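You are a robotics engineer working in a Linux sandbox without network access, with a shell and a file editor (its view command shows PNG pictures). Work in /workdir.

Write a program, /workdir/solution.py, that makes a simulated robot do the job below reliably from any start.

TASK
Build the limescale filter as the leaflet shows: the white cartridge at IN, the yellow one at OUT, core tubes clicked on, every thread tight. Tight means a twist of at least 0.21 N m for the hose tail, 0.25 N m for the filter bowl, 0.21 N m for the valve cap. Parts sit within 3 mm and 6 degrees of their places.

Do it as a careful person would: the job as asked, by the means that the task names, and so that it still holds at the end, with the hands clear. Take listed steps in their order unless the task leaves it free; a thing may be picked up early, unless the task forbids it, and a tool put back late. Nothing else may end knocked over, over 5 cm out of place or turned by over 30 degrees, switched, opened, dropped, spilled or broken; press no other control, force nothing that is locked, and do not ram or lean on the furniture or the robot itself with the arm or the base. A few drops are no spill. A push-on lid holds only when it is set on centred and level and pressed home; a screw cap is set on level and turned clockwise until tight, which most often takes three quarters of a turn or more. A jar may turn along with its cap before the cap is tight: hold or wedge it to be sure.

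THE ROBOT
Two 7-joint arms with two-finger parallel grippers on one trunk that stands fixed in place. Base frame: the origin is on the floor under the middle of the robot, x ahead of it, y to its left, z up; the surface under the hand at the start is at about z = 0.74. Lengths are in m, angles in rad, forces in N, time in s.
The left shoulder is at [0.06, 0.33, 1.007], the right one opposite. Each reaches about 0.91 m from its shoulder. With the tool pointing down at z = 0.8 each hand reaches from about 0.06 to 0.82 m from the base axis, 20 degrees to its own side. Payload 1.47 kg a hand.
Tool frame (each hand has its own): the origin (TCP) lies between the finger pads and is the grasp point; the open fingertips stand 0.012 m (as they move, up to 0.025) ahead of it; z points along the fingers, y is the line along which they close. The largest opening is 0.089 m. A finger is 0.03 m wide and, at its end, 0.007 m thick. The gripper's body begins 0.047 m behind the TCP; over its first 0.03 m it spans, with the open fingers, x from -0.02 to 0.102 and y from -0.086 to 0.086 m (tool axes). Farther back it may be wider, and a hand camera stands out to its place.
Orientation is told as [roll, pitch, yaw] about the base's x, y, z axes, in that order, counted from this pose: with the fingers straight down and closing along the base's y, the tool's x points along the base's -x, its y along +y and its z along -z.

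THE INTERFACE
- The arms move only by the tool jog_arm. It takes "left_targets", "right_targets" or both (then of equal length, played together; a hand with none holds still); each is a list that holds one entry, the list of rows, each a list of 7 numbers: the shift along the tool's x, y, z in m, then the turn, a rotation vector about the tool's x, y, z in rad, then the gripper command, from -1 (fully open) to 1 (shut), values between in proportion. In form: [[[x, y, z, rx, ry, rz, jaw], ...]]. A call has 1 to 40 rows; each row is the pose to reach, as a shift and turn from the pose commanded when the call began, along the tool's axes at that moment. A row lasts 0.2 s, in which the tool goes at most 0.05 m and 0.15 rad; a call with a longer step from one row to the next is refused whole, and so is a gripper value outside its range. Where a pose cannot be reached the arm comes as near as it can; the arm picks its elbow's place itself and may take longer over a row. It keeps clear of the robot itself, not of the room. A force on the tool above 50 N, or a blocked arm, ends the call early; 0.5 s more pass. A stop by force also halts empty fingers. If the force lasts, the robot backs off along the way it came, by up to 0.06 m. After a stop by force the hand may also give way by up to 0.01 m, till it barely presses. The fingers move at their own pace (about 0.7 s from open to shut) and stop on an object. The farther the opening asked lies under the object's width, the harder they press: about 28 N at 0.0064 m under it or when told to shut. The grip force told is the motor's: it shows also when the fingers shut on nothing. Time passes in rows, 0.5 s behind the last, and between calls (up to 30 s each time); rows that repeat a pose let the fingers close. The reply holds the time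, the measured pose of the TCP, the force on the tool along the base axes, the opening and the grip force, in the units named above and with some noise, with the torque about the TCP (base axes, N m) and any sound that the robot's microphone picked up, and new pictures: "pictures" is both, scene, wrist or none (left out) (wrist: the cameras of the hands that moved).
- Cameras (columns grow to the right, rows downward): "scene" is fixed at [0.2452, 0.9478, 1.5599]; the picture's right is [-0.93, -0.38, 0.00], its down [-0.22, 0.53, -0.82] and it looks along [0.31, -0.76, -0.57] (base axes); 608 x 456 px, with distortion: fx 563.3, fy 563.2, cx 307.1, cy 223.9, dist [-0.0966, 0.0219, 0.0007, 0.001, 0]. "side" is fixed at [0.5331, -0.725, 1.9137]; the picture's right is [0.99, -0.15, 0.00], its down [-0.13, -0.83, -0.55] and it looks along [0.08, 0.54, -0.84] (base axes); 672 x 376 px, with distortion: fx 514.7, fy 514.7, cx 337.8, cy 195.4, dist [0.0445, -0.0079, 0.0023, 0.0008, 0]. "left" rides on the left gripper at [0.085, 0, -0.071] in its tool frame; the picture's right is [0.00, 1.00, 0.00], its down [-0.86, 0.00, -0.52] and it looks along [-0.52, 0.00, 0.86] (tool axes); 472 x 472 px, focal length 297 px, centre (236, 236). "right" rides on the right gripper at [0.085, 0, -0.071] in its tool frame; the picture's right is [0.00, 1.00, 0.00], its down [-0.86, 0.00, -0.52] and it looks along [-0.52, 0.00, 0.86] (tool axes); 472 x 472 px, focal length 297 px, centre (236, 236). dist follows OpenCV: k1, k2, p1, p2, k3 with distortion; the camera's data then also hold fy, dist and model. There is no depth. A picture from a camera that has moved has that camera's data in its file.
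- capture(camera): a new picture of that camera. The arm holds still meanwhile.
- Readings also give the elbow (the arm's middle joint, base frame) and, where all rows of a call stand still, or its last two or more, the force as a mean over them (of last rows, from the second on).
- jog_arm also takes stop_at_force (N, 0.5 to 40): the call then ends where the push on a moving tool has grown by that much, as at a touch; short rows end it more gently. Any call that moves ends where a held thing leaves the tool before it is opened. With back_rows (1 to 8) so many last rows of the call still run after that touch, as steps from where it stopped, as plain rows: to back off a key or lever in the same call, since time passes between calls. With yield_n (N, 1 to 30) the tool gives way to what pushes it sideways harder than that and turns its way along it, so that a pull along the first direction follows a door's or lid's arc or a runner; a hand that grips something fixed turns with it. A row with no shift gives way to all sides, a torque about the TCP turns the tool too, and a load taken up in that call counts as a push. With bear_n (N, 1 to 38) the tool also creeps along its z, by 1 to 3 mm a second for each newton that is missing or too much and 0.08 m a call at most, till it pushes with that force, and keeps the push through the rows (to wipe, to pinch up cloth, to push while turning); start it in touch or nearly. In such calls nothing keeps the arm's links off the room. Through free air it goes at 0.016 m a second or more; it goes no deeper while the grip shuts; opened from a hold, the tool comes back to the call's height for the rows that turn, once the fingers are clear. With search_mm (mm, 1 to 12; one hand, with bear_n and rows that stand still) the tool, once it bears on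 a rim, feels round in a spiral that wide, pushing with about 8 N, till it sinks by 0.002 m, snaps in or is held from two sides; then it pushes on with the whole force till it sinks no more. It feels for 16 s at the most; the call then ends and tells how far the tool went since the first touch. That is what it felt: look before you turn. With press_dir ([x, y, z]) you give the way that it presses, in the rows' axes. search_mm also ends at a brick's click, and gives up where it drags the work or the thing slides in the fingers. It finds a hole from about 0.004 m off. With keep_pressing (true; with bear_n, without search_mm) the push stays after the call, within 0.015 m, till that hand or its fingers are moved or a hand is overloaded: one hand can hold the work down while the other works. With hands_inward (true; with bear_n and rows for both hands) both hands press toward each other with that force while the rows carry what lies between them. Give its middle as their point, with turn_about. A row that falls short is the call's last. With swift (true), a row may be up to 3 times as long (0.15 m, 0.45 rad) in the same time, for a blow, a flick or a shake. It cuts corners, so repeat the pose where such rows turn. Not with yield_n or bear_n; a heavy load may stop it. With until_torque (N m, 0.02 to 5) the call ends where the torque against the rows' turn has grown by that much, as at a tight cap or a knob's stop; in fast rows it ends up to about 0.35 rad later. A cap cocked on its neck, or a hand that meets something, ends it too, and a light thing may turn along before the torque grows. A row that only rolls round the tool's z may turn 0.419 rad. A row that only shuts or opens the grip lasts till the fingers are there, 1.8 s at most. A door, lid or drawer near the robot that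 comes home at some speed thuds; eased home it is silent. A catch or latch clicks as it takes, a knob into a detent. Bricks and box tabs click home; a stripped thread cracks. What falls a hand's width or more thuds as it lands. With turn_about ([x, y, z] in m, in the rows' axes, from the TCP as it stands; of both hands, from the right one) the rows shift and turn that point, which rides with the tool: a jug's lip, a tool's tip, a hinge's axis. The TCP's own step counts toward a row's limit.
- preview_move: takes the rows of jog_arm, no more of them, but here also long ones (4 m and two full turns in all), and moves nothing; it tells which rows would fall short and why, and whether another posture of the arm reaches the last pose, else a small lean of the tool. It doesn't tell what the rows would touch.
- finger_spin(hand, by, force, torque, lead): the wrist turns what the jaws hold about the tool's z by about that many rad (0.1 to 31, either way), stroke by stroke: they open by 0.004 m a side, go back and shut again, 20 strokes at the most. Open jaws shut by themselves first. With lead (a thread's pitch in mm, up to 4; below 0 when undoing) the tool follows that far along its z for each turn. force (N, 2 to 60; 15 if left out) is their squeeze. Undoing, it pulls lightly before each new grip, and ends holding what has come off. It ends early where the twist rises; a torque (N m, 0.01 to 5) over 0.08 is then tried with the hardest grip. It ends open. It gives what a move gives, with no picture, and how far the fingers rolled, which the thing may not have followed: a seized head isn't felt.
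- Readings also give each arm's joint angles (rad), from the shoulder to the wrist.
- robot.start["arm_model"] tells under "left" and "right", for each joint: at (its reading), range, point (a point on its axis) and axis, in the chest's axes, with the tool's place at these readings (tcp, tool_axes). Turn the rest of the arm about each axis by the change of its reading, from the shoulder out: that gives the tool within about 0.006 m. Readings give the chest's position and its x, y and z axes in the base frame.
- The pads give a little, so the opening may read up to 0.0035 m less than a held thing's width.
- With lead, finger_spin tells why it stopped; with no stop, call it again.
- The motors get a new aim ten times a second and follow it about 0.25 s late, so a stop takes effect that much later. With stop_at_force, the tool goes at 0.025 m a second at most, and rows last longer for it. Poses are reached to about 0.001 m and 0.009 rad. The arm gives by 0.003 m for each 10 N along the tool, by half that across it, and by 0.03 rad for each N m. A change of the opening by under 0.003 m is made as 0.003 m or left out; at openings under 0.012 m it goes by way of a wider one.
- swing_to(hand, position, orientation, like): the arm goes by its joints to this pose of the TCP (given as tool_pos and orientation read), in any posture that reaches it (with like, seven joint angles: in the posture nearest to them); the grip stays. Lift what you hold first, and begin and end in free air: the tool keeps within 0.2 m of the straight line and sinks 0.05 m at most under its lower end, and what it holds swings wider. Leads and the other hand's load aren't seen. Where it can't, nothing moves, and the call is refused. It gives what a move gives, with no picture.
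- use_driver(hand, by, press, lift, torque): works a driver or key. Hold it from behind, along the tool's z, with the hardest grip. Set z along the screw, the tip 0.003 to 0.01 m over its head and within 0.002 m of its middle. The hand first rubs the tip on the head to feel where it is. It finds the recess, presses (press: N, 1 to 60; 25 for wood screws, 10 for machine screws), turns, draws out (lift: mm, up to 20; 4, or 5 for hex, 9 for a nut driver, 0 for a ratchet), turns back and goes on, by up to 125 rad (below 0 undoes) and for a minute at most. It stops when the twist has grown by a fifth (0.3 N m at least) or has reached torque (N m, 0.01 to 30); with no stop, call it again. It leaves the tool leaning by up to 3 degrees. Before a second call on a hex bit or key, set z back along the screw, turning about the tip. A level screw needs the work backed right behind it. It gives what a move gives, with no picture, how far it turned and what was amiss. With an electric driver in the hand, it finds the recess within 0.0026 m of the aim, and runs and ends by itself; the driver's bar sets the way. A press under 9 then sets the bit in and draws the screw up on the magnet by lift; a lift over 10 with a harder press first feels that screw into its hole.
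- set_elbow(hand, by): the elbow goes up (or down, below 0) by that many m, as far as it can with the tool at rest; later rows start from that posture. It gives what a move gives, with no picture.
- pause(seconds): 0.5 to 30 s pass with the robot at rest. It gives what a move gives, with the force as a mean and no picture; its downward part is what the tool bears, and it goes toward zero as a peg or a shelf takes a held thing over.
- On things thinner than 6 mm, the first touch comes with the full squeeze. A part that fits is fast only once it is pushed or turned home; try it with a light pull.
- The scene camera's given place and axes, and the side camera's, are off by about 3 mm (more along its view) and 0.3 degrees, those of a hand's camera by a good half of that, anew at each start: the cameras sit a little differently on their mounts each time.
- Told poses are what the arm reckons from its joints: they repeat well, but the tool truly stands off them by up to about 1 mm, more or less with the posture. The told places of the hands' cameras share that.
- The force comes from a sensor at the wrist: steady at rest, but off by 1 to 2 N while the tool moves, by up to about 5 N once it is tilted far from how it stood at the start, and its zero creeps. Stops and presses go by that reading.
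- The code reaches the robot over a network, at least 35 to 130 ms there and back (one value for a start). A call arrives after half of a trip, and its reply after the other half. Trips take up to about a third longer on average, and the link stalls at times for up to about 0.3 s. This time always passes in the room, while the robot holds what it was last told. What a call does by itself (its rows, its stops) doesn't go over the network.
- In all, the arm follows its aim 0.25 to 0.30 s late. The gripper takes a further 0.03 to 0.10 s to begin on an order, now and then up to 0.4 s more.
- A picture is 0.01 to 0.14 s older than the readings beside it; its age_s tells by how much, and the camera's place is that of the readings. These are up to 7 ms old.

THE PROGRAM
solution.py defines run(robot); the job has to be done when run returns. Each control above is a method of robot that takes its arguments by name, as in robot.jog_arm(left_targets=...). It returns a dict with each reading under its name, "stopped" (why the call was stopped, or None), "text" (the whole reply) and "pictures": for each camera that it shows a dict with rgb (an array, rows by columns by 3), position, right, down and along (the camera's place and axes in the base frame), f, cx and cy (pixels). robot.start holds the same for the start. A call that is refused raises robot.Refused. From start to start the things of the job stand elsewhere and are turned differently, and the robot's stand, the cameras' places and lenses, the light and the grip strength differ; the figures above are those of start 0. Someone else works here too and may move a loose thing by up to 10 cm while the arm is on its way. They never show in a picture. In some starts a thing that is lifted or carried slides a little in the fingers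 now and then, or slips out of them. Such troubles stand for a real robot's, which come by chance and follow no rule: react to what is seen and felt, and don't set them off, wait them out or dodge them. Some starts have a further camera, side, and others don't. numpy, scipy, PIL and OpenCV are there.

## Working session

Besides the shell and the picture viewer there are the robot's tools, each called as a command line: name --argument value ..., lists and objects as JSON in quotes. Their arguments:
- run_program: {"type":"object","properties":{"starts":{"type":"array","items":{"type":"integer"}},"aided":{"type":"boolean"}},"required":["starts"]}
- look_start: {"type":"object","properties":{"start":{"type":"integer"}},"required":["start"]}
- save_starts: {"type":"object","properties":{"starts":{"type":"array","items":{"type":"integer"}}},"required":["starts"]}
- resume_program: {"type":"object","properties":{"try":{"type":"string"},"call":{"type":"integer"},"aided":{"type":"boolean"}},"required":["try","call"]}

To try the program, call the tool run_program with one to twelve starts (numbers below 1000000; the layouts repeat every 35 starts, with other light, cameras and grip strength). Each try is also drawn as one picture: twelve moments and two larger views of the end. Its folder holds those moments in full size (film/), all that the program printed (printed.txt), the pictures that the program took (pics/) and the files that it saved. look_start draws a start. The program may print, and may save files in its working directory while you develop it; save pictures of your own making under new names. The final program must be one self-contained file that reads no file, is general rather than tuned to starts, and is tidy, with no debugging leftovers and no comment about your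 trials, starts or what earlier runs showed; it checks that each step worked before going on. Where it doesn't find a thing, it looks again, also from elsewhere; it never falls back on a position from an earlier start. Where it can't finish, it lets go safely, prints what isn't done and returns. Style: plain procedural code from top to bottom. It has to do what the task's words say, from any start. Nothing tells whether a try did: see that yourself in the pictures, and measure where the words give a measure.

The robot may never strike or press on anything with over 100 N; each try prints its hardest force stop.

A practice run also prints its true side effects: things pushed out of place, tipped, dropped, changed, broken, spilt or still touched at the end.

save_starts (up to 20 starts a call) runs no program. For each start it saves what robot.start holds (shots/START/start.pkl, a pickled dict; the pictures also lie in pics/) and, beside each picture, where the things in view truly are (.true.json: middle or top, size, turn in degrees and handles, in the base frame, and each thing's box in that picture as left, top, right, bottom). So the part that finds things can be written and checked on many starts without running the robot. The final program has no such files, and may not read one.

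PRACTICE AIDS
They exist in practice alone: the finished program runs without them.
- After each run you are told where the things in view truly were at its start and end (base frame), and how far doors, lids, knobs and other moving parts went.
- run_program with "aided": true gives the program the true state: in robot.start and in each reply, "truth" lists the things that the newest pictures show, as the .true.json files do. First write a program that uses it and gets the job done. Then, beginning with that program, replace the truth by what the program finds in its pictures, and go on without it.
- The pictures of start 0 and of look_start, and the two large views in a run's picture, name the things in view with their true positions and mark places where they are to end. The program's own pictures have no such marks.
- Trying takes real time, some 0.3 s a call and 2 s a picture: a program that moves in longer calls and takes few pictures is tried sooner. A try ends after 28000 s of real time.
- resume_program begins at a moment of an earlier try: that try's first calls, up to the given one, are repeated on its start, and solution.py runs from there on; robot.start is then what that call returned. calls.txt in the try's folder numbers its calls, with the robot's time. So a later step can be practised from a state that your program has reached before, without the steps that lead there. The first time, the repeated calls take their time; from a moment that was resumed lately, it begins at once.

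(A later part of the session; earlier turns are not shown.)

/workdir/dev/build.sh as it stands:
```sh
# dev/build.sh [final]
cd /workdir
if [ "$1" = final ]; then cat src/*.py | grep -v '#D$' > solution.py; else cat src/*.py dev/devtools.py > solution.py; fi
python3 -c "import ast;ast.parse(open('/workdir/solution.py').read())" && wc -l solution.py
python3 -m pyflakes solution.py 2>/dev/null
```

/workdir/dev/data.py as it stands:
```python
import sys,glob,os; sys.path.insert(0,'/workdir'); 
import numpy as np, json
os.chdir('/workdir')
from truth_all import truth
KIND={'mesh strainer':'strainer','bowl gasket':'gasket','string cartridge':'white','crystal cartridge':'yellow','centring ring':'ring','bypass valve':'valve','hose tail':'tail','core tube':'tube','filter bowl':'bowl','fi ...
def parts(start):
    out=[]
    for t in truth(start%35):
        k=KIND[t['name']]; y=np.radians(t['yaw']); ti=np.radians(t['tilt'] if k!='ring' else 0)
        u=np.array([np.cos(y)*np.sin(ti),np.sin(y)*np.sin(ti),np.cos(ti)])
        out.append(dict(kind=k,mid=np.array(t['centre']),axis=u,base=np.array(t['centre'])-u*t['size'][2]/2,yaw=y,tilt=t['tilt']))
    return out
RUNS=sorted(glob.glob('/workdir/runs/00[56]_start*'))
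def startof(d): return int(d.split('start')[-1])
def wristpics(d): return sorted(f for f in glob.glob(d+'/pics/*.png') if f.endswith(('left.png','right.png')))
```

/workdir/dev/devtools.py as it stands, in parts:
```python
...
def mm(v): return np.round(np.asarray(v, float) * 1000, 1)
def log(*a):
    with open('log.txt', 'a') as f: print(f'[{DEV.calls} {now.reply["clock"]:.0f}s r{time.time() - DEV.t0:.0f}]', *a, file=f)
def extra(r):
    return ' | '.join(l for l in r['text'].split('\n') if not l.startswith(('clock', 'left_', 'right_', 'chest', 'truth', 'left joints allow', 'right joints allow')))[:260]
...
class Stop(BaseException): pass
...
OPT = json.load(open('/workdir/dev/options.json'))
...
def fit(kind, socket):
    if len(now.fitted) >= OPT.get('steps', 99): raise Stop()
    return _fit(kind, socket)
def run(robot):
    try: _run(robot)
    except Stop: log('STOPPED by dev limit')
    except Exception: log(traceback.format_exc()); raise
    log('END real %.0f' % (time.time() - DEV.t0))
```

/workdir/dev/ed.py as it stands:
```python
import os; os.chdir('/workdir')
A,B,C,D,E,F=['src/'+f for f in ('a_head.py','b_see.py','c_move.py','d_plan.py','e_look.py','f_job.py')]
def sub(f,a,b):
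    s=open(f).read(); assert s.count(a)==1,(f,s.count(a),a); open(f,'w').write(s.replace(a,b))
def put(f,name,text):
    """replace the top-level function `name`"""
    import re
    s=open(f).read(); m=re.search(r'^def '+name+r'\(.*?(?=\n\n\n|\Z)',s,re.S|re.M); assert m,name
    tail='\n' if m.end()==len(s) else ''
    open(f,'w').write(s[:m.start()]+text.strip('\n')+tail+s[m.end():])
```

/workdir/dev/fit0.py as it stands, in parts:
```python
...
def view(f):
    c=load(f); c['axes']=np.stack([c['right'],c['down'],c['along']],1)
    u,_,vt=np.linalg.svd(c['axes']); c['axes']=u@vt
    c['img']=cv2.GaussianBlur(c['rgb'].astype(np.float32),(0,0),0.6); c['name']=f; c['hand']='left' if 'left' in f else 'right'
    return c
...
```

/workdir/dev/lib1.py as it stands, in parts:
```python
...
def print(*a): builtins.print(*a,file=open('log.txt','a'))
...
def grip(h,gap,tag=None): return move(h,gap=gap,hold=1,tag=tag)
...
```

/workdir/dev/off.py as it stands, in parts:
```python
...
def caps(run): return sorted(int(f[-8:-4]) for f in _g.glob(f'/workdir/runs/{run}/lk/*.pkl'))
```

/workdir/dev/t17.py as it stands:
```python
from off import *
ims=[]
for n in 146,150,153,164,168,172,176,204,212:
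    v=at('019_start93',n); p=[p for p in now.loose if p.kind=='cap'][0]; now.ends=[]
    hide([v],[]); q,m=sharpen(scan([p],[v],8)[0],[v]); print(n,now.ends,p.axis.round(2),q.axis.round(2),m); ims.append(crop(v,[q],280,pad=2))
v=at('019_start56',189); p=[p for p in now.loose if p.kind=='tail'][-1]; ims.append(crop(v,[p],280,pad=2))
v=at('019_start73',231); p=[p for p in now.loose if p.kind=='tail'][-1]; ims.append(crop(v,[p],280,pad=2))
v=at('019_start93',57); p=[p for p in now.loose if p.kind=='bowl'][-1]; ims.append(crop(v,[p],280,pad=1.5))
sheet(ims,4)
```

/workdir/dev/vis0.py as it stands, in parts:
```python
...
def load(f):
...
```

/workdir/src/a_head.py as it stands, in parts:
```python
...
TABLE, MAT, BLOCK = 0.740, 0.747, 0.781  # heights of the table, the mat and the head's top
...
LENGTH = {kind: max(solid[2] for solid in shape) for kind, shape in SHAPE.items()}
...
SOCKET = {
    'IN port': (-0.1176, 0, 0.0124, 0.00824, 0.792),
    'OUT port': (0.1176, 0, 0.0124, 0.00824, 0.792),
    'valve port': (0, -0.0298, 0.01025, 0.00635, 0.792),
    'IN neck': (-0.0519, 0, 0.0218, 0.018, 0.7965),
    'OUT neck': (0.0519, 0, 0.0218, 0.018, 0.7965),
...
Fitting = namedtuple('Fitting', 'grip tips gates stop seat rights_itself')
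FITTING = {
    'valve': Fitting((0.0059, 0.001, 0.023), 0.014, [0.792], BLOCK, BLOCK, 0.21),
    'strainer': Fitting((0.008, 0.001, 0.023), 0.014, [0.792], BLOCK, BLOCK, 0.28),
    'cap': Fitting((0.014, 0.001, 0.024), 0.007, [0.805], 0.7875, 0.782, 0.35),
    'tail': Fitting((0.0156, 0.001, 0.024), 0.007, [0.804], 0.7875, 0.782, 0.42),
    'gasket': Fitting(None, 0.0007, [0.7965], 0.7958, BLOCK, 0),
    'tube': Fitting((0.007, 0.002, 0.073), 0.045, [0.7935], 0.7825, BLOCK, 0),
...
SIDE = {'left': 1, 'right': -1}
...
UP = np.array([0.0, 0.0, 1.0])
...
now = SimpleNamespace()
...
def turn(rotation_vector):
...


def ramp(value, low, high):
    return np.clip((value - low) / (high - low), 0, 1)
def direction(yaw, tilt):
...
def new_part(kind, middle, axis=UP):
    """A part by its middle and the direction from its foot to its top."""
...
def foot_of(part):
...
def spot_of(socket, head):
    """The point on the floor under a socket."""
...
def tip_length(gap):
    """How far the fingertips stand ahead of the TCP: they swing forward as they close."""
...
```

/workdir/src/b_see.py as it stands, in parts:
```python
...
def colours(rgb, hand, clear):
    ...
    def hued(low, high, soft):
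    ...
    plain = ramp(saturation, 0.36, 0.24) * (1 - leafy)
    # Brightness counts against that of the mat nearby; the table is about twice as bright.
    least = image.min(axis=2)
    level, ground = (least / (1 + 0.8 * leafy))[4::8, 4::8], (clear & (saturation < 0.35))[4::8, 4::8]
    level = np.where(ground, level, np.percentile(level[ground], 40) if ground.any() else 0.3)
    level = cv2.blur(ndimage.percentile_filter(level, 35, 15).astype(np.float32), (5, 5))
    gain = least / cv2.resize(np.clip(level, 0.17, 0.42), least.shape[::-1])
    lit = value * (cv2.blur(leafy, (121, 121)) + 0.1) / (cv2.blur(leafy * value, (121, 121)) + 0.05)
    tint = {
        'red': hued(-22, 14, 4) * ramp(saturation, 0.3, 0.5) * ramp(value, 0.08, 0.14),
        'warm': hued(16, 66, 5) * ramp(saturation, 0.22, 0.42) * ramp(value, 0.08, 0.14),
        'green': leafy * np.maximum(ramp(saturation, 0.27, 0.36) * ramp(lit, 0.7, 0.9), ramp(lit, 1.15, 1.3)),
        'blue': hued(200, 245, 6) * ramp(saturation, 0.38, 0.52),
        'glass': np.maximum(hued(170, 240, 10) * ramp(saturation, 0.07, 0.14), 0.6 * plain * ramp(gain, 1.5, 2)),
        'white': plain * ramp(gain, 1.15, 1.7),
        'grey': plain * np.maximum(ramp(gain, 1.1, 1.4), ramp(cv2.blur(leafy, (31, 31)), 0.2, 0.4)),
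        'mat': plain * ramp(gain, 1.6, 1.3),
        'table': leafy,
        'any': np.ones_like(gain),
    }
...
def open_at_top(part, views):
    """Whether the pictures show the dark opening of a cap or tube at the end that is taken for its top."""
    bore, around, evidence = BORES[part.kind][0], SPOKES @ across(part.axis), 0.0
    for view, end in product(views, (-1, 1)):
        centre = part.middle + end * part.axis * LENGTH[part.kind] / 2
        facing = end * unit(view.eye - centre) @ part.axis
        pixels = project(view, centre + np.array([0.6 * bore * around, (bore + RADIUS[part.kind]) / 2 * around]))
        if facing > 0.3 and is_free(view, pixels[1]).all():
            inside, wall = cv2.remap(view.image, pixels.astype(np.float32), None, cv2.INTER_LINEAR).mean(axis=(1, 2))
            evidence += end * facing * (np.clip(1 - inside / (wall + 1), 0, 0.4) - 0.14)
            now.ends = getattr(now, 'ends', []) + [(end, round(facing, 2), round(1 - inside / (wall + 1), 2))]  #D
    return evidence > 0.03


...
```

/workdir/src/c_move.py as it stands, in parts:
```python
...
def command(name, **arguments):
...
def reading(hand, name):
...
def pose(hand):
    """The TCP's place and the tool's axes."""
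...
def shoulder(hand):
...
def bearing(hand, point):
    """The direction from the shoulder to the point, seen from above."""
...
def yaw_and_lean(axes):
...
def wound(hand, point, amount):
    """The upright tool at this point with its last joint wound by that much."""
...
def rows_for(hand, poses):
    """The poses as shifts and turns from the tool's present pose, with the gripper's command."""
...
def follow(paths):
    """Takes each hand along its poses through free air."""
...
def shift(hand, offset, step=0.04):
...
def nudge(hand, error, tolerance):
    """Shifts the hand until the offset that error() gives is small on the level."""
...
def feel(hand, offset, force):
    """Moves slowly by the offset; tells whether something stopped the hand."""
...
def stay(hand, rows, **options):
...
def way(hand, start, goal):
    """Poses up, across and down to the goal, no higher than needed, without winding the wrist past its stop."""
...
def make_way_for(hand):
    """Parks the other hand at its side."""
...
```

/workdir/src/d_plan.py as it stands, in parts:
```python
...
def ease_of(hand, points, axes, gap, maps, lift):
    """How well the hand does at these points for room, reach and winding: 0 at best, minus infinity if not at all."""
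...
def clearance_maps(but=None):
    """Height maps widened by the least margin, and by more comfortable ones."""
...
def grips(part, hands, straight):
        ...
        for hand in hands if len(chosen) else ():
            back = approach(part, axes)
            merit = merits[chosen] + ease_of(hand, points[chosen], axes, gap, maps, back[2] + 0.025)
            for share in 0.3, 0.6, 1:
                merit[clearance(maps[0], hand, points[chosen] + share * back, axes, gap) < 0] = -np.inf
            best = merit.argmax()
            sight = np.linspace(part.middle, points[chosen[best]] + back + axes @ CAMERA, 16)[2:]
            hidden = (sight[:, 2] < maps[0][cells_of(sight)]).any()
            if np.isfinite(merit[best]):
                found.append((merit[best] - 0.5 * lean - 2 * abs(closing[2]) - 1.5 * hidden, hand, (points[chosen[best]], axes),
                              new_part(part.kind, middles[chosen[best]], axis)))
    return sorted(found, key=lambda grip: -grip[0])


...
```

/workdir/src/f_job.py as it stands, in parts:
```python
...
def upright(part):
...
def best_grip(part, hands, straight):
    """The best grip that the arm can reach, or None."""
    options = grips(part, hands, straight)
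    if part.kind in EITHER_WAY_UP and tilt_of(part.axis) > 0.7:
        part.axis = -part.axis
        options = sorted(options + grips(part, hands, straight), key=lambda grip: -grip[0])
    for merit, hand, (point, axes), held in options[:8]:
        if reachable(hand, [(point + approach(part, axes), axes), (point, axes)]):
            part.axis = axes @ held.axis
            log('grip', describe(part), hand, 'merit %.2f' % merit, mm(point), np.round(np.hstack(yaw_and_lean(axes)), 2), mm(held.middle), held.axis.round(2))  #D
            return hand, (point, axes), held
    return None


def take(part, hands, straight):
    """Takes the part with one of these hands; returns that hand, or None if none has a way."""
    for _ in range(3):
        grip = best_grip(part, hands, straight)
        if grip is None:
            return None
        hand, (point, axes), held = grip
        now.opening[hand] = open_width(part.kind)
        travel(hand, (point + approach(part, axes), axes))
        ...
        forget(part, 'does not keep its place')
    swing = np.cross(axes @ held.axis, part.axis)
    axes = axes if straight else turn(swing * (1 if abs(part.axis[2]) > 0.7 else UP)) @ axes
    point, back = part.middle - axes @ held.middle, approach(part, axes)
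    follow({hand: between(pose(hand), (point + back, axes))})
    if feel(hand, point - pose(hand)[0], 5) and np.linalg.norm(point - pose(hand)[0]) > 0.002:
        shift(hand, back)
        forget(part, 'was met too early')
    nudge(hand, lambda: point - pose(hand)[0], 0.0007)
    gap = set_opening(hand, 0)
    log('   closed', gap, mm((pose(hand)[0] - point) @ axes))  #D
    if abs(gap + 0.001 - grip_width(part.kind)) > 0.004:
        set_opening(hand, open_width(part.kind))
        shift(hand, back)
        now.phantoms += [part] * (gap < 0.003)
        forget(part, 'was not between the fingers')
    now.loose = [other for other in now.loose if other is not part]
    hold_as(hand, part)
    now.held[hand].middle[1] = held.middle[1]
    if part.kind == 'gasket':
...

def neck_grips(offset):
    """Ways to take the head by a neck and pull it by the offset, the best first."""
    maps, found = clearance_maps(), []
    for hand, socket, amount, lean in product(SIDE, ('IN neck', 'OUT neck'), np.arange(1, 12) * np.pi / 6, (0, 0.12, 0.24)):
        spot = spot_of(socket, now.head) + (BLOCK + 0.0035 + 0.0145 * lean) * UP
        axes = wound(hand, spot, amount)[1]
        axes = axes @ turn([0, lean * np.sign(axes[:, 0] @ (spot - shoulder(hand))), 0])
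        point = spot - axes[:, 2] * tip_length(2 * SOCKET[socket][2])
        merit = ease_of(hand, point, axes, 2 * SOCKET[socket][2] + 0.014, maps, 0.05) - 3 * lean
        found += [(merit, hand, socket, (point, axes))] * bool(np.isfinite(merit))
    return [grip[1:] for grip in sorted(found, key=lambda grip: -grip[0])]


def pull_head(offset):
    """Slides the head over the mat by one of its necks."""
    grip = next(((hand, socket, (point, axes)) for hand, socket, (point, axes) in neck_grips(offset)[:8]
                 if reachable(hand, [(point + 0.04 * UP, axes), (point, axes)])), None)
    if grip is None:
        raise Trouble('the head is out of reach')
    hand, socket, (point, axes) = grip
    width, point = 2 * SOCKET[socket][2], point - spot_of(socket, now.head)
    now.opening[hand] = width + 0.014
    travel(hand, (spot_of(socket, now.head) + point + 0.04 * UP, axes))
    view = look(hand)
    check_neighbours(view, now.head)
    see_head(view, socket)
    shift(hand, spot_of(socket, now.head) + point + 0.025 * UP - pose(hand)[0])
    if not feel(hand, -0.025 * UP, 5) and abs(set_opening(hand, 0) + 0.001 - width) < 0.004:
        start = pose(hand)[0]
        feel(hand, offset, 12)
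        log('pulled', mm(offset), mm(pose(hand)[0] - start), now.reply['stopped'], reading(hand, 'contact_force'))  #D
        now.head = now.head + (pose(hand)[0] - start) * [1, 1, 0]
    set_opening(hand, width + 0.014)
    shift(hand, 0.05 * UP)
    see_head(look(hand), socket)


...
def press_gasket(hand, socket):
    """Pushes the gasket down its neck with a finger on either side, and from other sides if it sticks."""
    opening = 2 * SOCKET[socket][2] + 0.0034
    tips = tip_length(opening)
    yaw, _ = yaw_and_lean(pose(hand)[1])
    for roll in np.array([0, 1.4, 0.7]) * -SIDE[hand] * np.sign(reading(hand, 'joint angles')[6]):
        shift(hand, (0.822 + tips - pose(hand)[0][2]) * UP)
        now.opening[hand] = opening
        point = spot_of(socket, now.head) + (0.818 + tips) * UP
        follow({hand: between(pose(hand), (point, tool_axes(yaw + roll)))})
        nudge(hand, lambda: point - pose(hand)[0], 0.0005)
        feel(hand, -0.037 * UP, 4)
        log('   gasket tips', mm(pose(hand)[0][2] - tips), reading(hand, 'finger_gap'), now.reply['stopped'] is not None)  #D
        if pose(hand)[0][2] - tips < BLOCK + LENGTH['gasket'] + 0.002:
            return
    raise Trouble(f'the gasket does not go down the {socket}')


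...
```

View /workdir/pics/m.png

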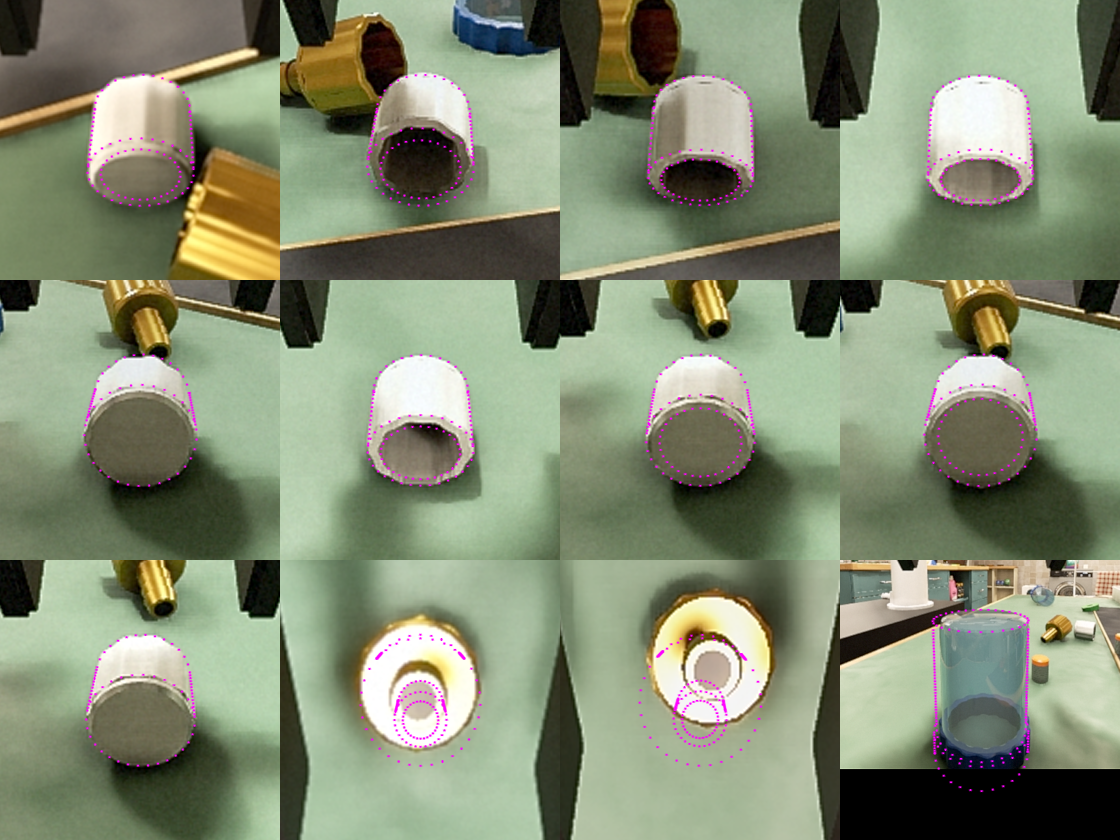

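```bash
cd /workdir/dev && cat > e4.py <<'EOF'
from ed import *
sub(B,"""            inside, wall = cv2.remap(view.image, pixels.astype(np.float32), None, cv2.INTER_LINEAR).mean(axis=(1, 2))
            evidence += end * facing * (np.clip(1 - inside / (wall + 1), 0, 0.4) - 0.14)
            now.ends = getattr(now, 'ends', []) + [(end, round(facing, 2), round(1 - inside / (wall + 1), 2))]  #D
""","""            inside, wall = cv2.remap(view.image, pixels.astype(np.float32), None, cv2.INTER_LINEAR).mean(axis=2)
            evidence += end * facing * (np.clip(1 - np.median(inside / (wall + 1)), 0, 0.4) - 0.14)
            now.ends = getattr(now, 'ends', []) + [(end, round(facing, 2), round(1 - np.median(inside / (wall + 1)), 2))]  #D
""")
sub(B,"""    tint = {
        'red': hued(-22, 14, 4) * ramp(saturation, 0.3, 0.5) * ramp(value, 0.08, 0.14),
        'warm': hued(16, 66, 5) * ramp(saturation, 0.22, 0.42) * ramp(value, 0.08, 0.14),
""","""    warm = hued(16, 66, 5) * ramp(saturation, 0.22, 0.42) * ramp(value, 0.08, 0.14)
    glint = ramp(value, 0.95, 1.0) * (1 - leafy) * ramp(cv2.blur(warm, (25, 25)), 0.04, 0.12)
    tint = {
        'red': hued(-22, 14, 4) * ramp(saturation, 0.3, 0.5) * ramp(value, 0.08, 0.14),
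        'warm': np.maximum(warm, 0.8 * glint),
""")
put(C,'parking','''
def outstretched(hand, heading, amount):
    """A high pose of the hand at which the upper arm leans a little forward."""
    return wound(hand, shoulder(hand) + 0.55 * direction(heading, np.pi / 2), amount)


def parking(hand):
    return outstretched(hand, 0.45 * SIDE[hand], 1.0)


def untwist(hand):
    """Swings the arm back to its natural posture: the shoulder winds up when the upper arm passes the upright."""
    heading = SIDE[hand] * np.clip(SIDE[hand] * bearing(hand, pose(hand)[0]), -0.6, 0.45)
    amount = np.clip(reading(hand, 'joint angles')[6] + np.pi, 1.0, 5.2)
    follow({hand: way(hand, pose(hand), outstretched(hand, heading, amount))})
    before = reading(hand, 'joint angles')  #D
    command('swing_to', hand=hand, position=now.reply[f'{hand}_tool_pos'], orientation=now.reply[f'{hand}_orientation'],
            like=[float(-SIDE[hand] * heading), 0.25, 0, 1.65, 0, 1.25, float(amount - np.pi)])
    log('   untwist', hand, before.round(2), reading(hand, 'joint angles').round(2), extra(now.reply))  #D
''')
put(C,'reachable','''
def first_reachable(hand, options):
    """The index of the first option that the arm can do, or None: the usual way to one pose, then on to more."""
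    make_way_for(hand)
    if np.abs(reading(hand, 'joint angles')[[0, 2]]).max() > 1.9:
        untwist(hand)
    ...
''') if 0 else None
put(C,'reachable','''
def preview(hand, goals):
    """What the arm says to the usual way to the first pose, and from there to the others."""
    path = way(hand, pose(hand), goals[0])
    poses = path[::-(len(path) // 14 + 1)][::-1] + goals[1:]
    try:
        return now.robot.preview_move(**{f'{hand}_targets': [rows_for(hand, poses)]})['text']
    except now.robot.Refused:
        return 'it would fall short'


def reachable(hand, goals):
    """Whether the arm gets to these poses; a wound-up shoulder is put right first."""
    make_way_for(hand)
    answer, twist = preview(hand, goals), np.abs(reading(hand, 'joint angles')[[0, 2]]).max()
    if twist > 1.9 or (twist > 0.7 and 'joint 1' in answer):
        untwist(hand)
        answer = preview(hand, goals)
    return 'fall short' not in answer
''')
put(F,'neck_grips','''
def head_grips():
    """Ways to take the head by a socket, the best first; the one in the middle pulls it straightest."""
    maps, found = clearance_maps(), []
    for hand, socket, amount, lean in product(SIDE, SOCKET, np.arange(1, 12) * np.pi / 6, (0, 0.08, 0.16, 0.24)):
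        spot = spot_of(socket, now.head) + (BLOCK + 0.003 + 0.0145 * lean) * UP
        axes = wound(hand, spot, amount)[1]
        axes = axes @ turn([0, lean * np.sign(axes[:, 0] @ (spot - shoulder(hand))), 0])
        point = spot - axes[:, 2] * tip_length(2 * SOCKET[socket][2])
        merit = ease_of(hand, point, axes, 2 * SOCKET[socket][2] + 0.014, maps, 0.05)
        if np.isfinite(merit):
            found.append((merit - 3 * lean - 50 * abs(SOCKET[socket][0]), hand, socket, (point, axes)))
    return [grip[1:] for grip in sorted(found, key=lambda grip: -grip[0])]
''')
sub(F,'''Slides the head over the mat by one of its necks.''','''Slides the head over the mat by one of its sockets.''')
sub(F,"neck_grips(offset)[:8]","head_grips()[:12]")
sub(F,"log('pulled', mm(offset),","log('pulled', hand, socket, np.round(np.hstack(yaw_and_lean(axes)), 2), mm(offset),")
sub(A,"'gasket': Fitting(None, 0.0007, [0.7965], 0.7958, BLOCK, 0),","'gasket': Fitting(None, 0.0012, [0.800], 0.7965, BLOCK, 0),")
sub(D,"""            if np.isfinite(merit[best]):
                found.append((merit[best] - 0.5 * lean - 2 * abs(closing[2]) - 1.5 * hidden, hand, (points[chosen[best]], axes),
                              new_part(part.kind, middles[chosen[best]], axis)))
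""","""            drawback = 0.5 * lean + 2 * abs(closing[2]) + 1.5 * hidden
            drawback += 2 * closing[0] ** 2 * (part.kind == 'gasket')  # along its sticks, the fingers rest on both
            if np.isfinite(merit[best]):
                found.append((merit[best] - drawback, hand, (points[chosen[best]], axes),
                              new_part(part.kind, middles[chosen[best]], axis)))
""")
sub(F,"""    nudge(hand, lambda: point - pose(hand)[0], 0.0007)
    gap""","""    nudge(hand, lambda: point - pose(hand)[0], 0.0007)
    if part.kind == 'gasket':
        feel_floor(hand, part)
    gap""")
sub(F,"""def take(part, hands, straight):""",'''def feel_floor(hand, part):
    """Finds the exact height of a flat part by touching what it lies on."""
    before = pose(hand)[0]  #D
    tips = FITTING[part.kind].tips
    if feel(hand, (part.middle[2] - LENGTH[part.kind] / 2 - 0.002 + tip_length(now.opening[hand]) - pose(hand)[0][2]) * UP, 2):
        log('   floor', mm(pose(hand)[0] - before), mm(pose(hand)[0][2] - tip_length(now.opening[hand]) - foot_of(part)[2]))  #D
        part.middle[2] = pose(hand)[0][2] - tip_length(now.opening[hand]) + LENGTH[part.kind] / 2
    height = foot_of(part)[2] + tips + tip_length(now.opening[hand])
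    for _ in range(3):
        if abs(height - pose(hand)[0][2]) > 0.0005:
            shift(hand, 0.8 * (height - pose(hand)[0][2]) * UP)
    log('   floor rise', mm(pose(hand)[0][2] - height))  #D


def take(part, hands, straight):''')
sub(F,"""        if pose(hand)[0][2] - tips < BLOCK + LENGTH['gasket'] + 0.002:
            return
""","""        if pose(hand)[0][2] - tips > BLOCK + 0.012:  # it hangs on the rim: draw it outward
            now.opening[hand] = opening + OPT.get('draw', 0.006)
            stay(hand, 6, bear_n=OPT.get('bear', 4))
            log('   drawn', mm(pose(hand)[0][2] - tips), reading(hand, 'finger_gap'), reading(hand, 'contact_force'), extra(now.reply))  #D
            feel(hand, min(BLOCK + tips - pose(hand)[0][2], -0.002) * UP, 4)
            log('   gasket tips', mm(pose(hand)[0][2] - tips), reading(hand, 'finger_gap'), now.reply['stopped'] is not None)  #D
        if pose(hand)[0][2] - tips < BLOCK + LENGTH['gasket'] + 0.002:
            return
""")
sub('dev/devtools.py',"""    if len(now.fitted) >= OPT.get('steps', 99): raise Stop()
""","""    if len(now.fitted) >= OPT.get('steps', 99): raise Stop()
    if kind not in OPT.get('only', [kind]): return
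""")
sub('dev/devtools.py',"""def run(robot):
""","""_stand, _set_on = stand_bowls_up, set_on
def stand_bowls_up():
    if 'bowl' in OPT.get('only', ['bowl']): _stand()
def set_on(hand, kind, socket):
    if kind == 'gasket' and 'miss' in OPT:
        a = np.random.uniform(0, 6.3); d = OPT['miss'] * np.array([np.cos(a), np.sin(a), 0]); log('MISS', mm(d)); now.held[hand].middle += d
    _set_on(hand, kind, socket)
def run(robot):
""")
EOF
python3 e4.py; python3 t17.py; cd ..;  echo '{"troubles":3,"real":700,"only":["gasket"],"miss":0.0012}' > dev/options.json; sh dev/build.sh
```

```text
146 [(1, np.float64(0.63), np.float32(0.05))] [-0.98  0.18  0.11] [-0.98  0.2   0.1 ] 1.025659322621677
150 [(1, np.float64(0.72), np.float32(0.68))] [ 0.98 -0.2  -0.1 ] [-0.97  0.21  0.1 ] 0.7024620680839148
153 [(-1, np.float64(0.52), np.float32(0.89))] [-0.97  0.21  0.1 ] [-0.97  0.22 -0.02] 0.995481669178375
164 [(-1, np.float64(0.53), np.float32(0.51))] [-0.71 -0.7   0.  ] [-0.69 -0.72 -0.01] 1.2303739792683153
168 [(1, np.float64(0.89), np.float32(0.09))] [-0.69 -0.72 -0.01] [-0.71 -0.71  0.03] 0.6043648744260774
172 [(1, np.float64(0.66), np.float32(0.49))] [ 0.7   0.71 -0.05] [-0.7  -0.72  0.05] 1.131016119723294
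176 [(1, np.float64(0.83), np.float32(0.15))] [-0.7  -0.72  0.05] [-0.7  -0.71  0.06] 0.7676442109085295
204 [(1, np.float64(0.89), np.float32(0.09))] [-0.7  -0.71 -0.01] [-0.71 -0.71  0.03] 0.6609700206601491
212 [(1, np.float64(0.83), np.float32(0.08))] [-0.68 -0.73  0.05] [-0.7  -0.71  0.06] 0.7574970492358415
1871 solution.py
```

```bash
cd /workdir; sed -i 's|(wall + 1)), 0, 0.4) - 0.14)|(wall + 1)), 0, 0.5) - 0.2)|' src/b_see.py; sh dev/build.sh; cat > dev/lg.sh <<'EOF'
# dev/lg.sh NNN pattern [width]
for d in /workdir/runs/$1_*; do echo "#### $d"; grep -E "$2" $d/log.txt | cut -c1-${3:-200}; done
EOF
```

```text
1871 solution.py
```

run_program --starts '[59,56,73,81]'

```text
start 59: the program ran to its end; ended at 35 s after 23 calls; force stops 0; side effects: none; picture: runs/020_start59/film.png
truly, at the start (base frame, m): filter head middle [0.736, 0.079, 0.772], turned 90.0 degrees; mesh strainer middle [0.561, 0.147, 0.758], turned -117.0 degrees; bowl gasket middle [0.69, 0.382, 0.757], turned -90.0 degrees; string cartridge middle [0.657, -0.13, 0.779], turned -131.0 degrees; centring ring middle [0.473, 0.372, 0.746], turned -137.0 degrees; mesh strainer middle [0.547, -0.021, 0.758], turned -138.0 degrees; bowl gasket middle [0.69, -0.218, 0.757], turned -90.0 degrees; crystal cartridge middle [0.662, 0.284, 0.779], turned 44.0 degrees; centring ring middle [0.592, -0.256, 0.753], turned 147.0 degrees; bypass valve middle [0.466, 0.161, 0.752], turned -12.0 degrees; hose tail middle [0.562, 0.211, 0.763], turned -177.0 degrees; core tube middle [0.605, 0.297, 0.784], turned -90.0 degrees; filter bowl middle [0.765, 0.317, 0.786], turned -90.0 degrees; hose tail middle [0.59, -0.058, 0.771], turned -90.0 degrees; core tube middle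 [0.605, -0.133, 0.784], turned -90.0 degrees; filter bowl middle [0.791, -0.164, 0.774], turned -142.0 degrees
truly, at the end (base frame, m): filter head middle [0.736, 0.079, 0.772], turned 90.0 degrees; mesh strainer middle [0.561, 0.147, 0.758], turned -117.0 degrees; bowl gasket middle [0.69, 0.382, 0.757], turned -90.0 degrees; string cartridge middle [0.657, -0.13, 0.779], turned -131.0 degrees; centring ring middle [0.473, 0.372, 0.746], turned -137.0 degrees; mesh strainer middle [0.547, -0.021, 0.758], turned -138.0 degrees; bowl gasket middle [0.69, -0.218, 0.757], turned -90.0 degrees; crystal cartridge middle [0.662, 0.284, 0.779], turned 44.0 degrees; centring ring middle [0.592, -0.256, 0.753], turned 147.0 degrees; bypass valve middle [0.466, 0.161, 0.752], turned -12.0 degrees; hose tail middle [0.562, 0.211, 0.763], turned -177.0 degrees; core tube middle [0.605, 0.297, 0.784], turned -90.0 degrees; filter bowl middle [0.765, 0.317, 0.786], turned -90.0 degrees; hose tail middle [0.59, -0.058, 0.771], turned -90.0 degrees; core tube middle [0.605, -0.133, 0.784], turned -90.0 degrees; filter bowl middle [0.791, -0.164, 0.774], turned -142.0 degrees
Trouble: the right hand did not get where it was sent.
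Trouble: the left hand did not get where it was sent.
Trouble: the left hand did not get where it was sent.

start 56: the program ran to its end; ended at 176 s after 122 calls; force stops 0; side effects: none; picture: runs/020_start56/film.png
truly, at the start (base frame, m): filter head middle [0.639, 0.112, 0.772], turned 84.0 degrees; mesh strainer middle [0.41, 0.037, 0.751], turned -55.0 degrees; bowl gasket middle [0.64, 0.382, 0.757], turned -90.0 degrees; string cartridge middle [0.67, -0.139, 0.779], turned 122.0 degrees; centring ring middle [0.497, 0.35, 0.753], turned 73.0 degrees; mesh strainer middle [0.428, 0.098, 0.751], turned -144.0 degrees; bowl gasket middle [0.64, -0.218, 0.757], turned -90.0 degrees; crystal cartridge middle [0.602, 0.307, 0.779], turned 7.0 degrees; centring ring middle [0.533, -0.284, 0.751], turned 25.0 degrees; bypass valve middle [0.507, 0.151, 0.759], turned 32.0 degrees; hose tail middle [0.467, 0.001, 0.756], turned -89.0 degrees; core tube middle [0.555, 0.297, 0.784], turned -90.0 degrees; filter bowl middle [0.715, 0.317, 0.786], turned -90.0 degrees; hose tail middle [0.517, -0.068, 0.763], turned -97.0 degrees; core tube middle [0.555, -0.133, 0.784], turned -90.0 degrees; filter bowl middle [0.741, -0.13, 0.774], turned 93.0 degrees
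truly, at the end (base frame, m): filter head middle [0.639, 0.112, 0.772], turned 84.0 degrees; mesh strainer middle [0.41, 0.037, 0.751], turned -55.0 degrees; bowl gasket middle [0.64, 0.164, 0.793], turned -132.0 degrees; string cartridge middle [0.67, -0.139, 0.779], turned 122.0 degrees; centring ring middle [0.497, 0.35, 0.753], turned 73.0 degrees; mesh strainer middle [0.428, 0.098, 0.751], turned -144.0 degrees; bowl gasket middle [0.63, 0.059, 0.794], turned -67.0 degrees; crystal cartridge middle [0.602, 0.307, 0.779], turned 7.0 degrees; centring ring middle [0.533, -0.285, 0.751], turned 24.0 degrees; bypass valve middle [0.507, 0.151, 0.759], turned 32.0 degrees; hose tail middle [0.467, 0.001, 0.756], turned -89.0 degrees; core tube middle [0.555, 0.297, 0.784], turned -90.0 degrees; filter bowl middle [0.715, 0.317, 0.786], turned -90.0 degrees; hose tail middle [0.516, -0.067, 0.763], turned 172.0 degrees; core tube middle [0.555, -0.133, 0.784], turned -90.0 degrees; filter bowl middle [0.743, -0.13, 0.774], turned 22.0 degrees
Trouble: the gasket does not go down the OUT neck.
Trouble: no gasket was found.
Trouble: no gasket was found.

start 73: the program ran to its end; ended at 107 s after 63 calls; force stops 0; side effects: none; picture: runs/020_start73/film.png
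truly, at the start (base frame, m): filter head middle [0.651, -0.018, 0.772], turned -90.0 degrees; mesh strainer middle [0.531, -0.006, 0.758], turned 91.0 degrees; bowl gasket middle [0.64, 0.282, 0.757], turned -90.0 degrees; string cartridge middle [0.612, -0.242, 0.779], turned -178.0 degrees; centring ring middle [0.476, 0.278, 0.751], turned 118.0 degrees; mesh strainer middle [0.541, 0.093, 0.758], turned 4.0 degrees; bowl gasket middle [0.64, -0.318, 0.757], turned -90.0 degrees; crystal cartridge middle [0.634, 0.169, 0.779], turned -113.0 degrees; centring ring middle [0.434, -0.326, 0.746], turned -35.0 degrees; bypass valve middle [0.495, 0.042, 0.759], turned -23.0 degrees; hose tail middle [0.497, 0.081, 0.762], turned -12.0 degrees; core tube middle [0.555, 0.197, 0.784], turned -90.0 degrees; filter bowl middle [0.715, 0.217, 0.786], turned -90.0 degrees; hose tail middle [0.519, -0.132, 0.763], turned 25.0 degrees; core tube middle [0.555, -0.233, 0.784], turned -90.0 degrees; filter bowl middle [0.776, -0.243, 0.771], turned 49.0 degrees
truly, at the end (base frame, m): filter head middle [0.651, -0.018, 0.772], turned -90.0 degrees; mesh strainer middle [0.531, -0.006, 0.758], turned 91.0 degrees; bowl gasket middle [0.64, 0.282, 0.757], turned -90.0 degrees; string cartridge middle [0.612, -0.242, 0.779], turned -178.0 degrees; centring ring middle [0.476, 0.278, 0.751], turned 118.0 degrees; mesh strainer middle [0.541, 0.093, 0.758], turned 4.0 degrees; bowl gasket middle [0.64, -0.318, 0.757], turned -90.0 degrees; crystal cartridge middle [0.634, 0.169, 0.779], turned -113.0 degrees; centring ring middle [0.434, -0.326, 0.746], turned -35.0 degrees; bypass valve middle [0.495, 0.042, 0.759], turned -23.0 degrees; hose tail middle [0.497, 0.081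, 0.762], turned -12.0 degrees; core tube middle [0.555, 0.197, 0.784], turned -90.0 degrees; filter bowl middle [0.715, 0.217, 0.786], turned -90.0 degrees; hose tail middle [0.519, -0.132, 0.763], turned 25.0 degrees; core tube middle [0.555, -0.233, 0.784], turned -90.0 degrees; filter bowl middle [0.776, -0.243, 0.771], turned 49.0 degrees
Trouble: the right hand did not get where it was sent.
Trouble: the right hand did not get where it was sent.
Trouble: the right hand did not get where it was sent.

start 81: the program ran to its end; ended at 36 s after 23 calls; force stops 0; side effects: none; picture: runs/020_start81/film.png
truly, at the start (base frame, m): filter head middle [0.651, 0.082, 0.772], turned -90.0 degrees; mesh strainer middle [0.498, 0.04, 0.758], turned 152.0 degrees; bowl gasket middle [0.64, 0.382, 0.757], turned -90.0 degrees; string cartridge middle [0.62, -0.149, 0.779], turned 128.0 degrees; centring ring middle [0.411, 0.365, 0.746], turned 28.0 degrees; mesh strainer middle [0.51, -0.029, 0.758], turned 17.0 degrees; bowl gasket middle [0.64, -0.218, 0.757], turned -90.0 degrees; crystal cartridge middle [0.647, 0.318, 0.779], turned 0.0 degrees; centring ring middle [0.435, -0.208, 0.746], turned -172.0 degrees; bypass valve middle [0.495, 0.171, 0.759], turned -110.0 degrees; hose tail middle [0.542, 0.047, 0.763], turned 173.0 degrees; core tube middle [0.555, 0.297, 0.784], turned -90.0 degrees; filter bowl middle [0.711, 0.273, 0.774], turned 93.0 degrees; hose tail middle [0.509, -0.102, 0.763], turned -14.0 degrees; core tube middle [0.555, -0.133, 0.784], turned -90.0 degrees; filter bowl middle [0.727, -0.263, 0.774], turned -165.0 degrees
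truly, at the end (base frame, m): filter head middle [0.651, 0.082, 0.772], turned -90.0 degrees; mesh strainer middle [0.498, 0.04, 0.758], turned 152.0 degrees; bowl gasket middle [0.64, 0.382, 0.757], turned -90.0 degrees; string cartridge middle [0.62, -0.149, 0.779], turned 128.0 degrees; centring ring middle [0.411, 0.365, 0.746], turned 28.0 degrees; mesh strainer middle [0.51, -0.029, 0.758], turned 17.0 degrees; bowl gasket middle [0.64, -0.218, 0.757], turned -90.0 degrees; crystal cartridge middle [0.647, 0.318, 0.779], turned 0.0 degrees; centring ring middle [0.435, -0.208, 0.746], turned -172.0 degrees; bypass valve middle [0.495, 0.171, 0.759], turned -110.0 degrees; hose tail middle [0.542, 0.047, 0.763], turned 173.0 degrees; core tube middle [0.555, 0.297, 0.784], turned -90.0 degrees; filter bowl middle [0.711, 0.273, 0.774], turned 93.0 degrees; hose tail middle [0.509, -0.102, 0.763], turned -14.0 degrees; core tube middle [0.555, -0.133, 0.784], turned -90.0 degrees; filter bowl middle [0.727, -0.263, 0.774], turned -165.0 degrees
Trouble: the right hand did not get where it was sent.
Trouble: the left hand did not get where it was sent.
Trouble: the left hand did not get where it was sent.
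```

```bash
cd /workdir; sh dev/lg.sh 020 "untwist|pulled|floor|MISS|lower|gasket tips|drawn|TROUBLE|closed|seated|held|slide|END|Error|preview" 220
```

```text
#### /workdir/runs/020_start56
[32 67s r130]    floor [ 0.2  0.3 -0.5] 0.3
[33 68s r133]    floor rise -0.2
[34 69s r136]    closed 0.0104 [-0.4 -0.7 -0.1]
[35 69s r138]    held [ -0.8 -22.5  23.9] [-1.2  0.1 -0. ] [-0.003  0.001 -1.   ] 0.52
[36 70s r140] MISS [-1.2 -0.3  0. ]
[39 73s r148]    slide [ 0.1 -0.8  0.9] [ 0.01   0.001 -1.   ] [1.13 0.97 0.63 0.12 0.02]
[44 78s r159]    lower gate 0.8 [ 0.4  0.  -3.8] [-0.2 -0.1 -0.6] True [0.  0.3 0.7] [-0.04 -0.03  0.  ]
[49 85s r171]    gasket tips 800.4 0.0464 True
[50 87s r177]    drawn 790.3 0.0528 [-0.3 -0.3  0.4] 
[51 88s r182]    gasket tips 784.9 0.0528 True
[53 90s r186]    seated gasket [-0.1 -0.3  1. ] 0.24 [0.1 1. ]
[60 104s r208]    floor [ 0.2 -0.1 -0.5] 0.6
[61 105s r210]    floor rise -0.3
[62 106s r212]    closed 0.0104 [-0.2 -0.2 -0.5]
[63 106s r214]    held [ 0.8 23.9 24. ] [ 0.6  1.3 -0. ] [ 0.009  0.001 -1.   ] 0.49
[64 107s r216] MISS [ 1.  -0.7  0. ]
[67 110s r222]    slide [-0.1 -0.5 -1.5] [ 0.007  0.001 -1.   ] [ 1.32  0.79  0.22  0.17 -0.02]
[72 115s r234]    lower gate 0.8 [-0.3 -0.7 -3.8] [-0.  -0.1  0.1] True [ 0.1 -0.2  0.3] [ 0.03 -0.01  0.01]
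[81 125s r251]    gasket tips 800.0 0.0468 True
[82 127s r257]    drawn 794.1 0.0532 [-1.5  0.1  3.5] 
[83 128s r263]    gasket tips 793.2 0.0532 True
[87 135s r273]    gasket tips 799.8 0.0472 True
[88 137s r277]    drawn 788.7 0.0532 [ 0.  -0.1  0.2] 
[89 138s r280]    gasket tips 787.7 0.0532 True
[94 144s r292]    gasket tips 800.9 0.0472 True
[95 146s r295]    drawn 788.9 0.0532 [0.  0.1 0.1] 
[96 148s r299]    gasket tips 787.7 0.0532 True
[96 148s r299] TROUBLE the gasket does not go down the OUT neck
[110 163s r329] TROUBLE no gasket was found
[122 176s r350] TROUBLE no gasket was found
[122 176s r350] END real 350
#### /workdir/runs/020_start59
[21 32s r59] TROUBLE the right hand did not get where it was sent
[22 33s r61] TROUBLE the left hand did not get where it was sent
[23 35s r64] TROUBLE the left hand did not get where it was sent
[23 35s r64] END real 64
#### /workdir/runs/020_start73
[21 34s r62] TROUBLE the right hand did not get where it was sent
[42 70s r124] TROUBLE the right hand did not get where it was sent
[63 107s r184] TROUBLE the right hand did not get where it was sent
[63 107s r184] END real 184
#### /workdir/runs/020_start81
[21 34s r63] TROUBLE the right hand did not get where it was sent
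[22 35s r65] TROUBLE the left hand did not get where it was sent
[23 36s r67] TROUBLE the left hand did not get where it was sent
[23 36s r67] END real 67
```

```bash
cd /workdir/dev; cat > t16.py <<'EOF'
from off import *
np.set_printoptions(suppress=True,linewidth=200,precision=2)
for run in sys.argv[1:]:
  print(run)
  for n in caps(run)[:16]:
    st=pickle.load(open(f'/workdir/runs/{run}/lk/{n:04d}.pkl','rb')); r=st['reply']
    print(n,*[f"{np.array(r[h+'_tool_pos'])} {np.array(r[h+'_joint angles'])} e{np.array(r[h+'_elbow'])}|" for h in SIDE])
EOF
python3 t16.py 020_start73 020_start59 | awk 'NR%2==1'; cd ../runs/020_start56; python3 - <<'EOF'
from PIL import Image; import glob
fs=[sorted(glob.glob(f'ov/{n:04d}_*.jpg'))[-1] for n in (39,53)]
ims=[Image.open(f).resize((700,700)) for f in fs]
M=Image.new('RGB',(1400,700))
for i,im in enumerate(ims): M.paste(im,((i%2)*700,(i//2)*700))
M.save('/workdir/pics/m.png')
EOF
```

```text
020_start73
3 [0.45 0.18 1.  ] [ 0.67 -0.19 -0.27  2.15 -0.06  1.18 -2.8 ] e[0.06 0.34 1.3 ]| [ 0.45 -0.08  1.  ] [ 1.69 -0.07 -1.09  1.98 -0.07  1.19 -2.79] e[ 0.11 -0.32  1.3 ]|
6 [0.45 0.42 1.  ] [ 0.37 -0.3  -0.53  2.21 -0.15  1.2  -2.71] e[0.03 0.37 1.3 ]| [ 0.45 -0.32  1.  ] [ 1.2  -0.57 -0.96  2.22 -0.48  1.31 -2.42] e[ 0.05 -0.47  1.27]|
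9 [0.68 0.41 1.  ] [ 0.2   0.61 -0.53  1.18  0.29  1.43 -2.99] e[0.27 0.32 1.22]| [ 0.68 -0.32  1.  ] [ 2.56 -0.74 -2.13  1.2  -0.61  1.51 -2.53] e[ 0.27 -0.41  1.21]|
12 [0.66 0.18 1.  ] [ 0.5   0.55 -0.37  1.23  0.19  1.39 -2.95] e[0.24 0.25 1.23]| [ 0.66 -0.07  1.  ] [ 3.06 -0.96 -1.97  0.88 -0.86  1.69 -2.52] e[ 0.32 -0.3   1.16]|
17 [ 0.64 -0.01  0.93] [ 0.78  0.85 -0.5   0.97  0.37  1.39 -1.4 ] e[0.26 0.17 1.17]| [ 0.56 -0.57  1.01] [ 1.73 -0.58 -1.86  1.58 -0.56  1.41 -1.78] e[ 0.14 -0.49  1.24]|
23 [0.42 0.18 1.  ] [ 0.92 -0.32 -0.46  2.24 -0.15  1.19 -2.36] e[0.05 0.38 1.3 ]| [ 0.42 -0.08  1.  ] [ 2.42 -1.13 -1.16  1.98 -1.    1.74 -1.7 ] e[ 0.28 -0.46  1.15]|
26 [0.42 0.42 1.  ] [ 0.56 -0.48 -0.68  2.29 -0.31  1.25 -2.2 ] e[-0.01  0.41  1.29]| [ 0.42 -0.32  1.  ] [ 1.72 -1.35 -0.96  2.23 -1.    1.88 -1.56] e[ 0.14 -0.6   1.1 ]|
29 [0.65 0.41 1.  ] [ 0.41  0.53 -0.77  1.37  0.36  1.38 -2.69] e[0.24 0.29 1.24]| [ 0.65 -0.32  1.  ] [ 2.35 -1.17 -1.38  1.32 -1.22  1.85 -1.89] e[ 0.28 -0.48  1.13]|
2 [0.45 0.18 1.  ] [ 1.02 -0.23 -0.59  2.15 -0.14  1.19 -2.73] e[0.07 0.37 1.3 ]| [ 0.45 -0.07  1.  ] [ 1.57 -0.05 -0.97  1.98 -0.04  1.2  -2.81] e[ 0.1  -0.32  1.3 ]|
5 [0.45 0.41 1.  ] [ 0.72 -0.38 -0.82  2.2  -0.29  1.23 -2.6 ] e[0.03 0.41 1.29]| [ 0.45 -0.32  1.  ] [ 1.14 -0.54 -0.93  2.23 -0.44  1.28 -2.46] e[ 0.05 -0.46  1.27]|
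8 [0.68 0.42 1.  ] [ 0.34  0.66 -0.76  1.18  0.43  1.45 -3.06] e[0.27 0.29 1.22]| [ 0.68 -0.32  1.  ] [ 2.58 -0.73 -2.15  1.19 -0.59  1.51 -2.54] e[ 0.27 -0.41  1.2 ]|
11 [0.66 0.17 1.  ] [ 0.66  0.6  -0.63  1.22  0.34  1.42 -3.02] e[0.24 0.23 1.23]| [ 0.66 -0.07  1.  ] [ 3.06 -0.94 -2.01  0.91 -0.82  1.66 -2.52] e[ 0.31 -0.3   1.16]|
15 [0.69 0.09 0.93] [ 0.62  0.87 -0.52  0.95  0.39  1.41 -2.91] e[0.28 0.2  1.16]| [ 0.56 -0.57  1.01] [ 1.76 -0.52 -1.94  1.58 -0.49  1.38 -1.82] e[ 0.14 -0.48  1.25]|
19 [0.69 0.1  0.93] [ 0.77  0.99 -0.93  0.93  0.73  1.5  -0.02] e[0.28 0.18 1.14]| [ 0.56 -0.57  1.01] [ 1.76 -0.52 -1.94  1.58 -0.49  1.38 -1.82] e[ 0.14 -0.48  1.25]|
```

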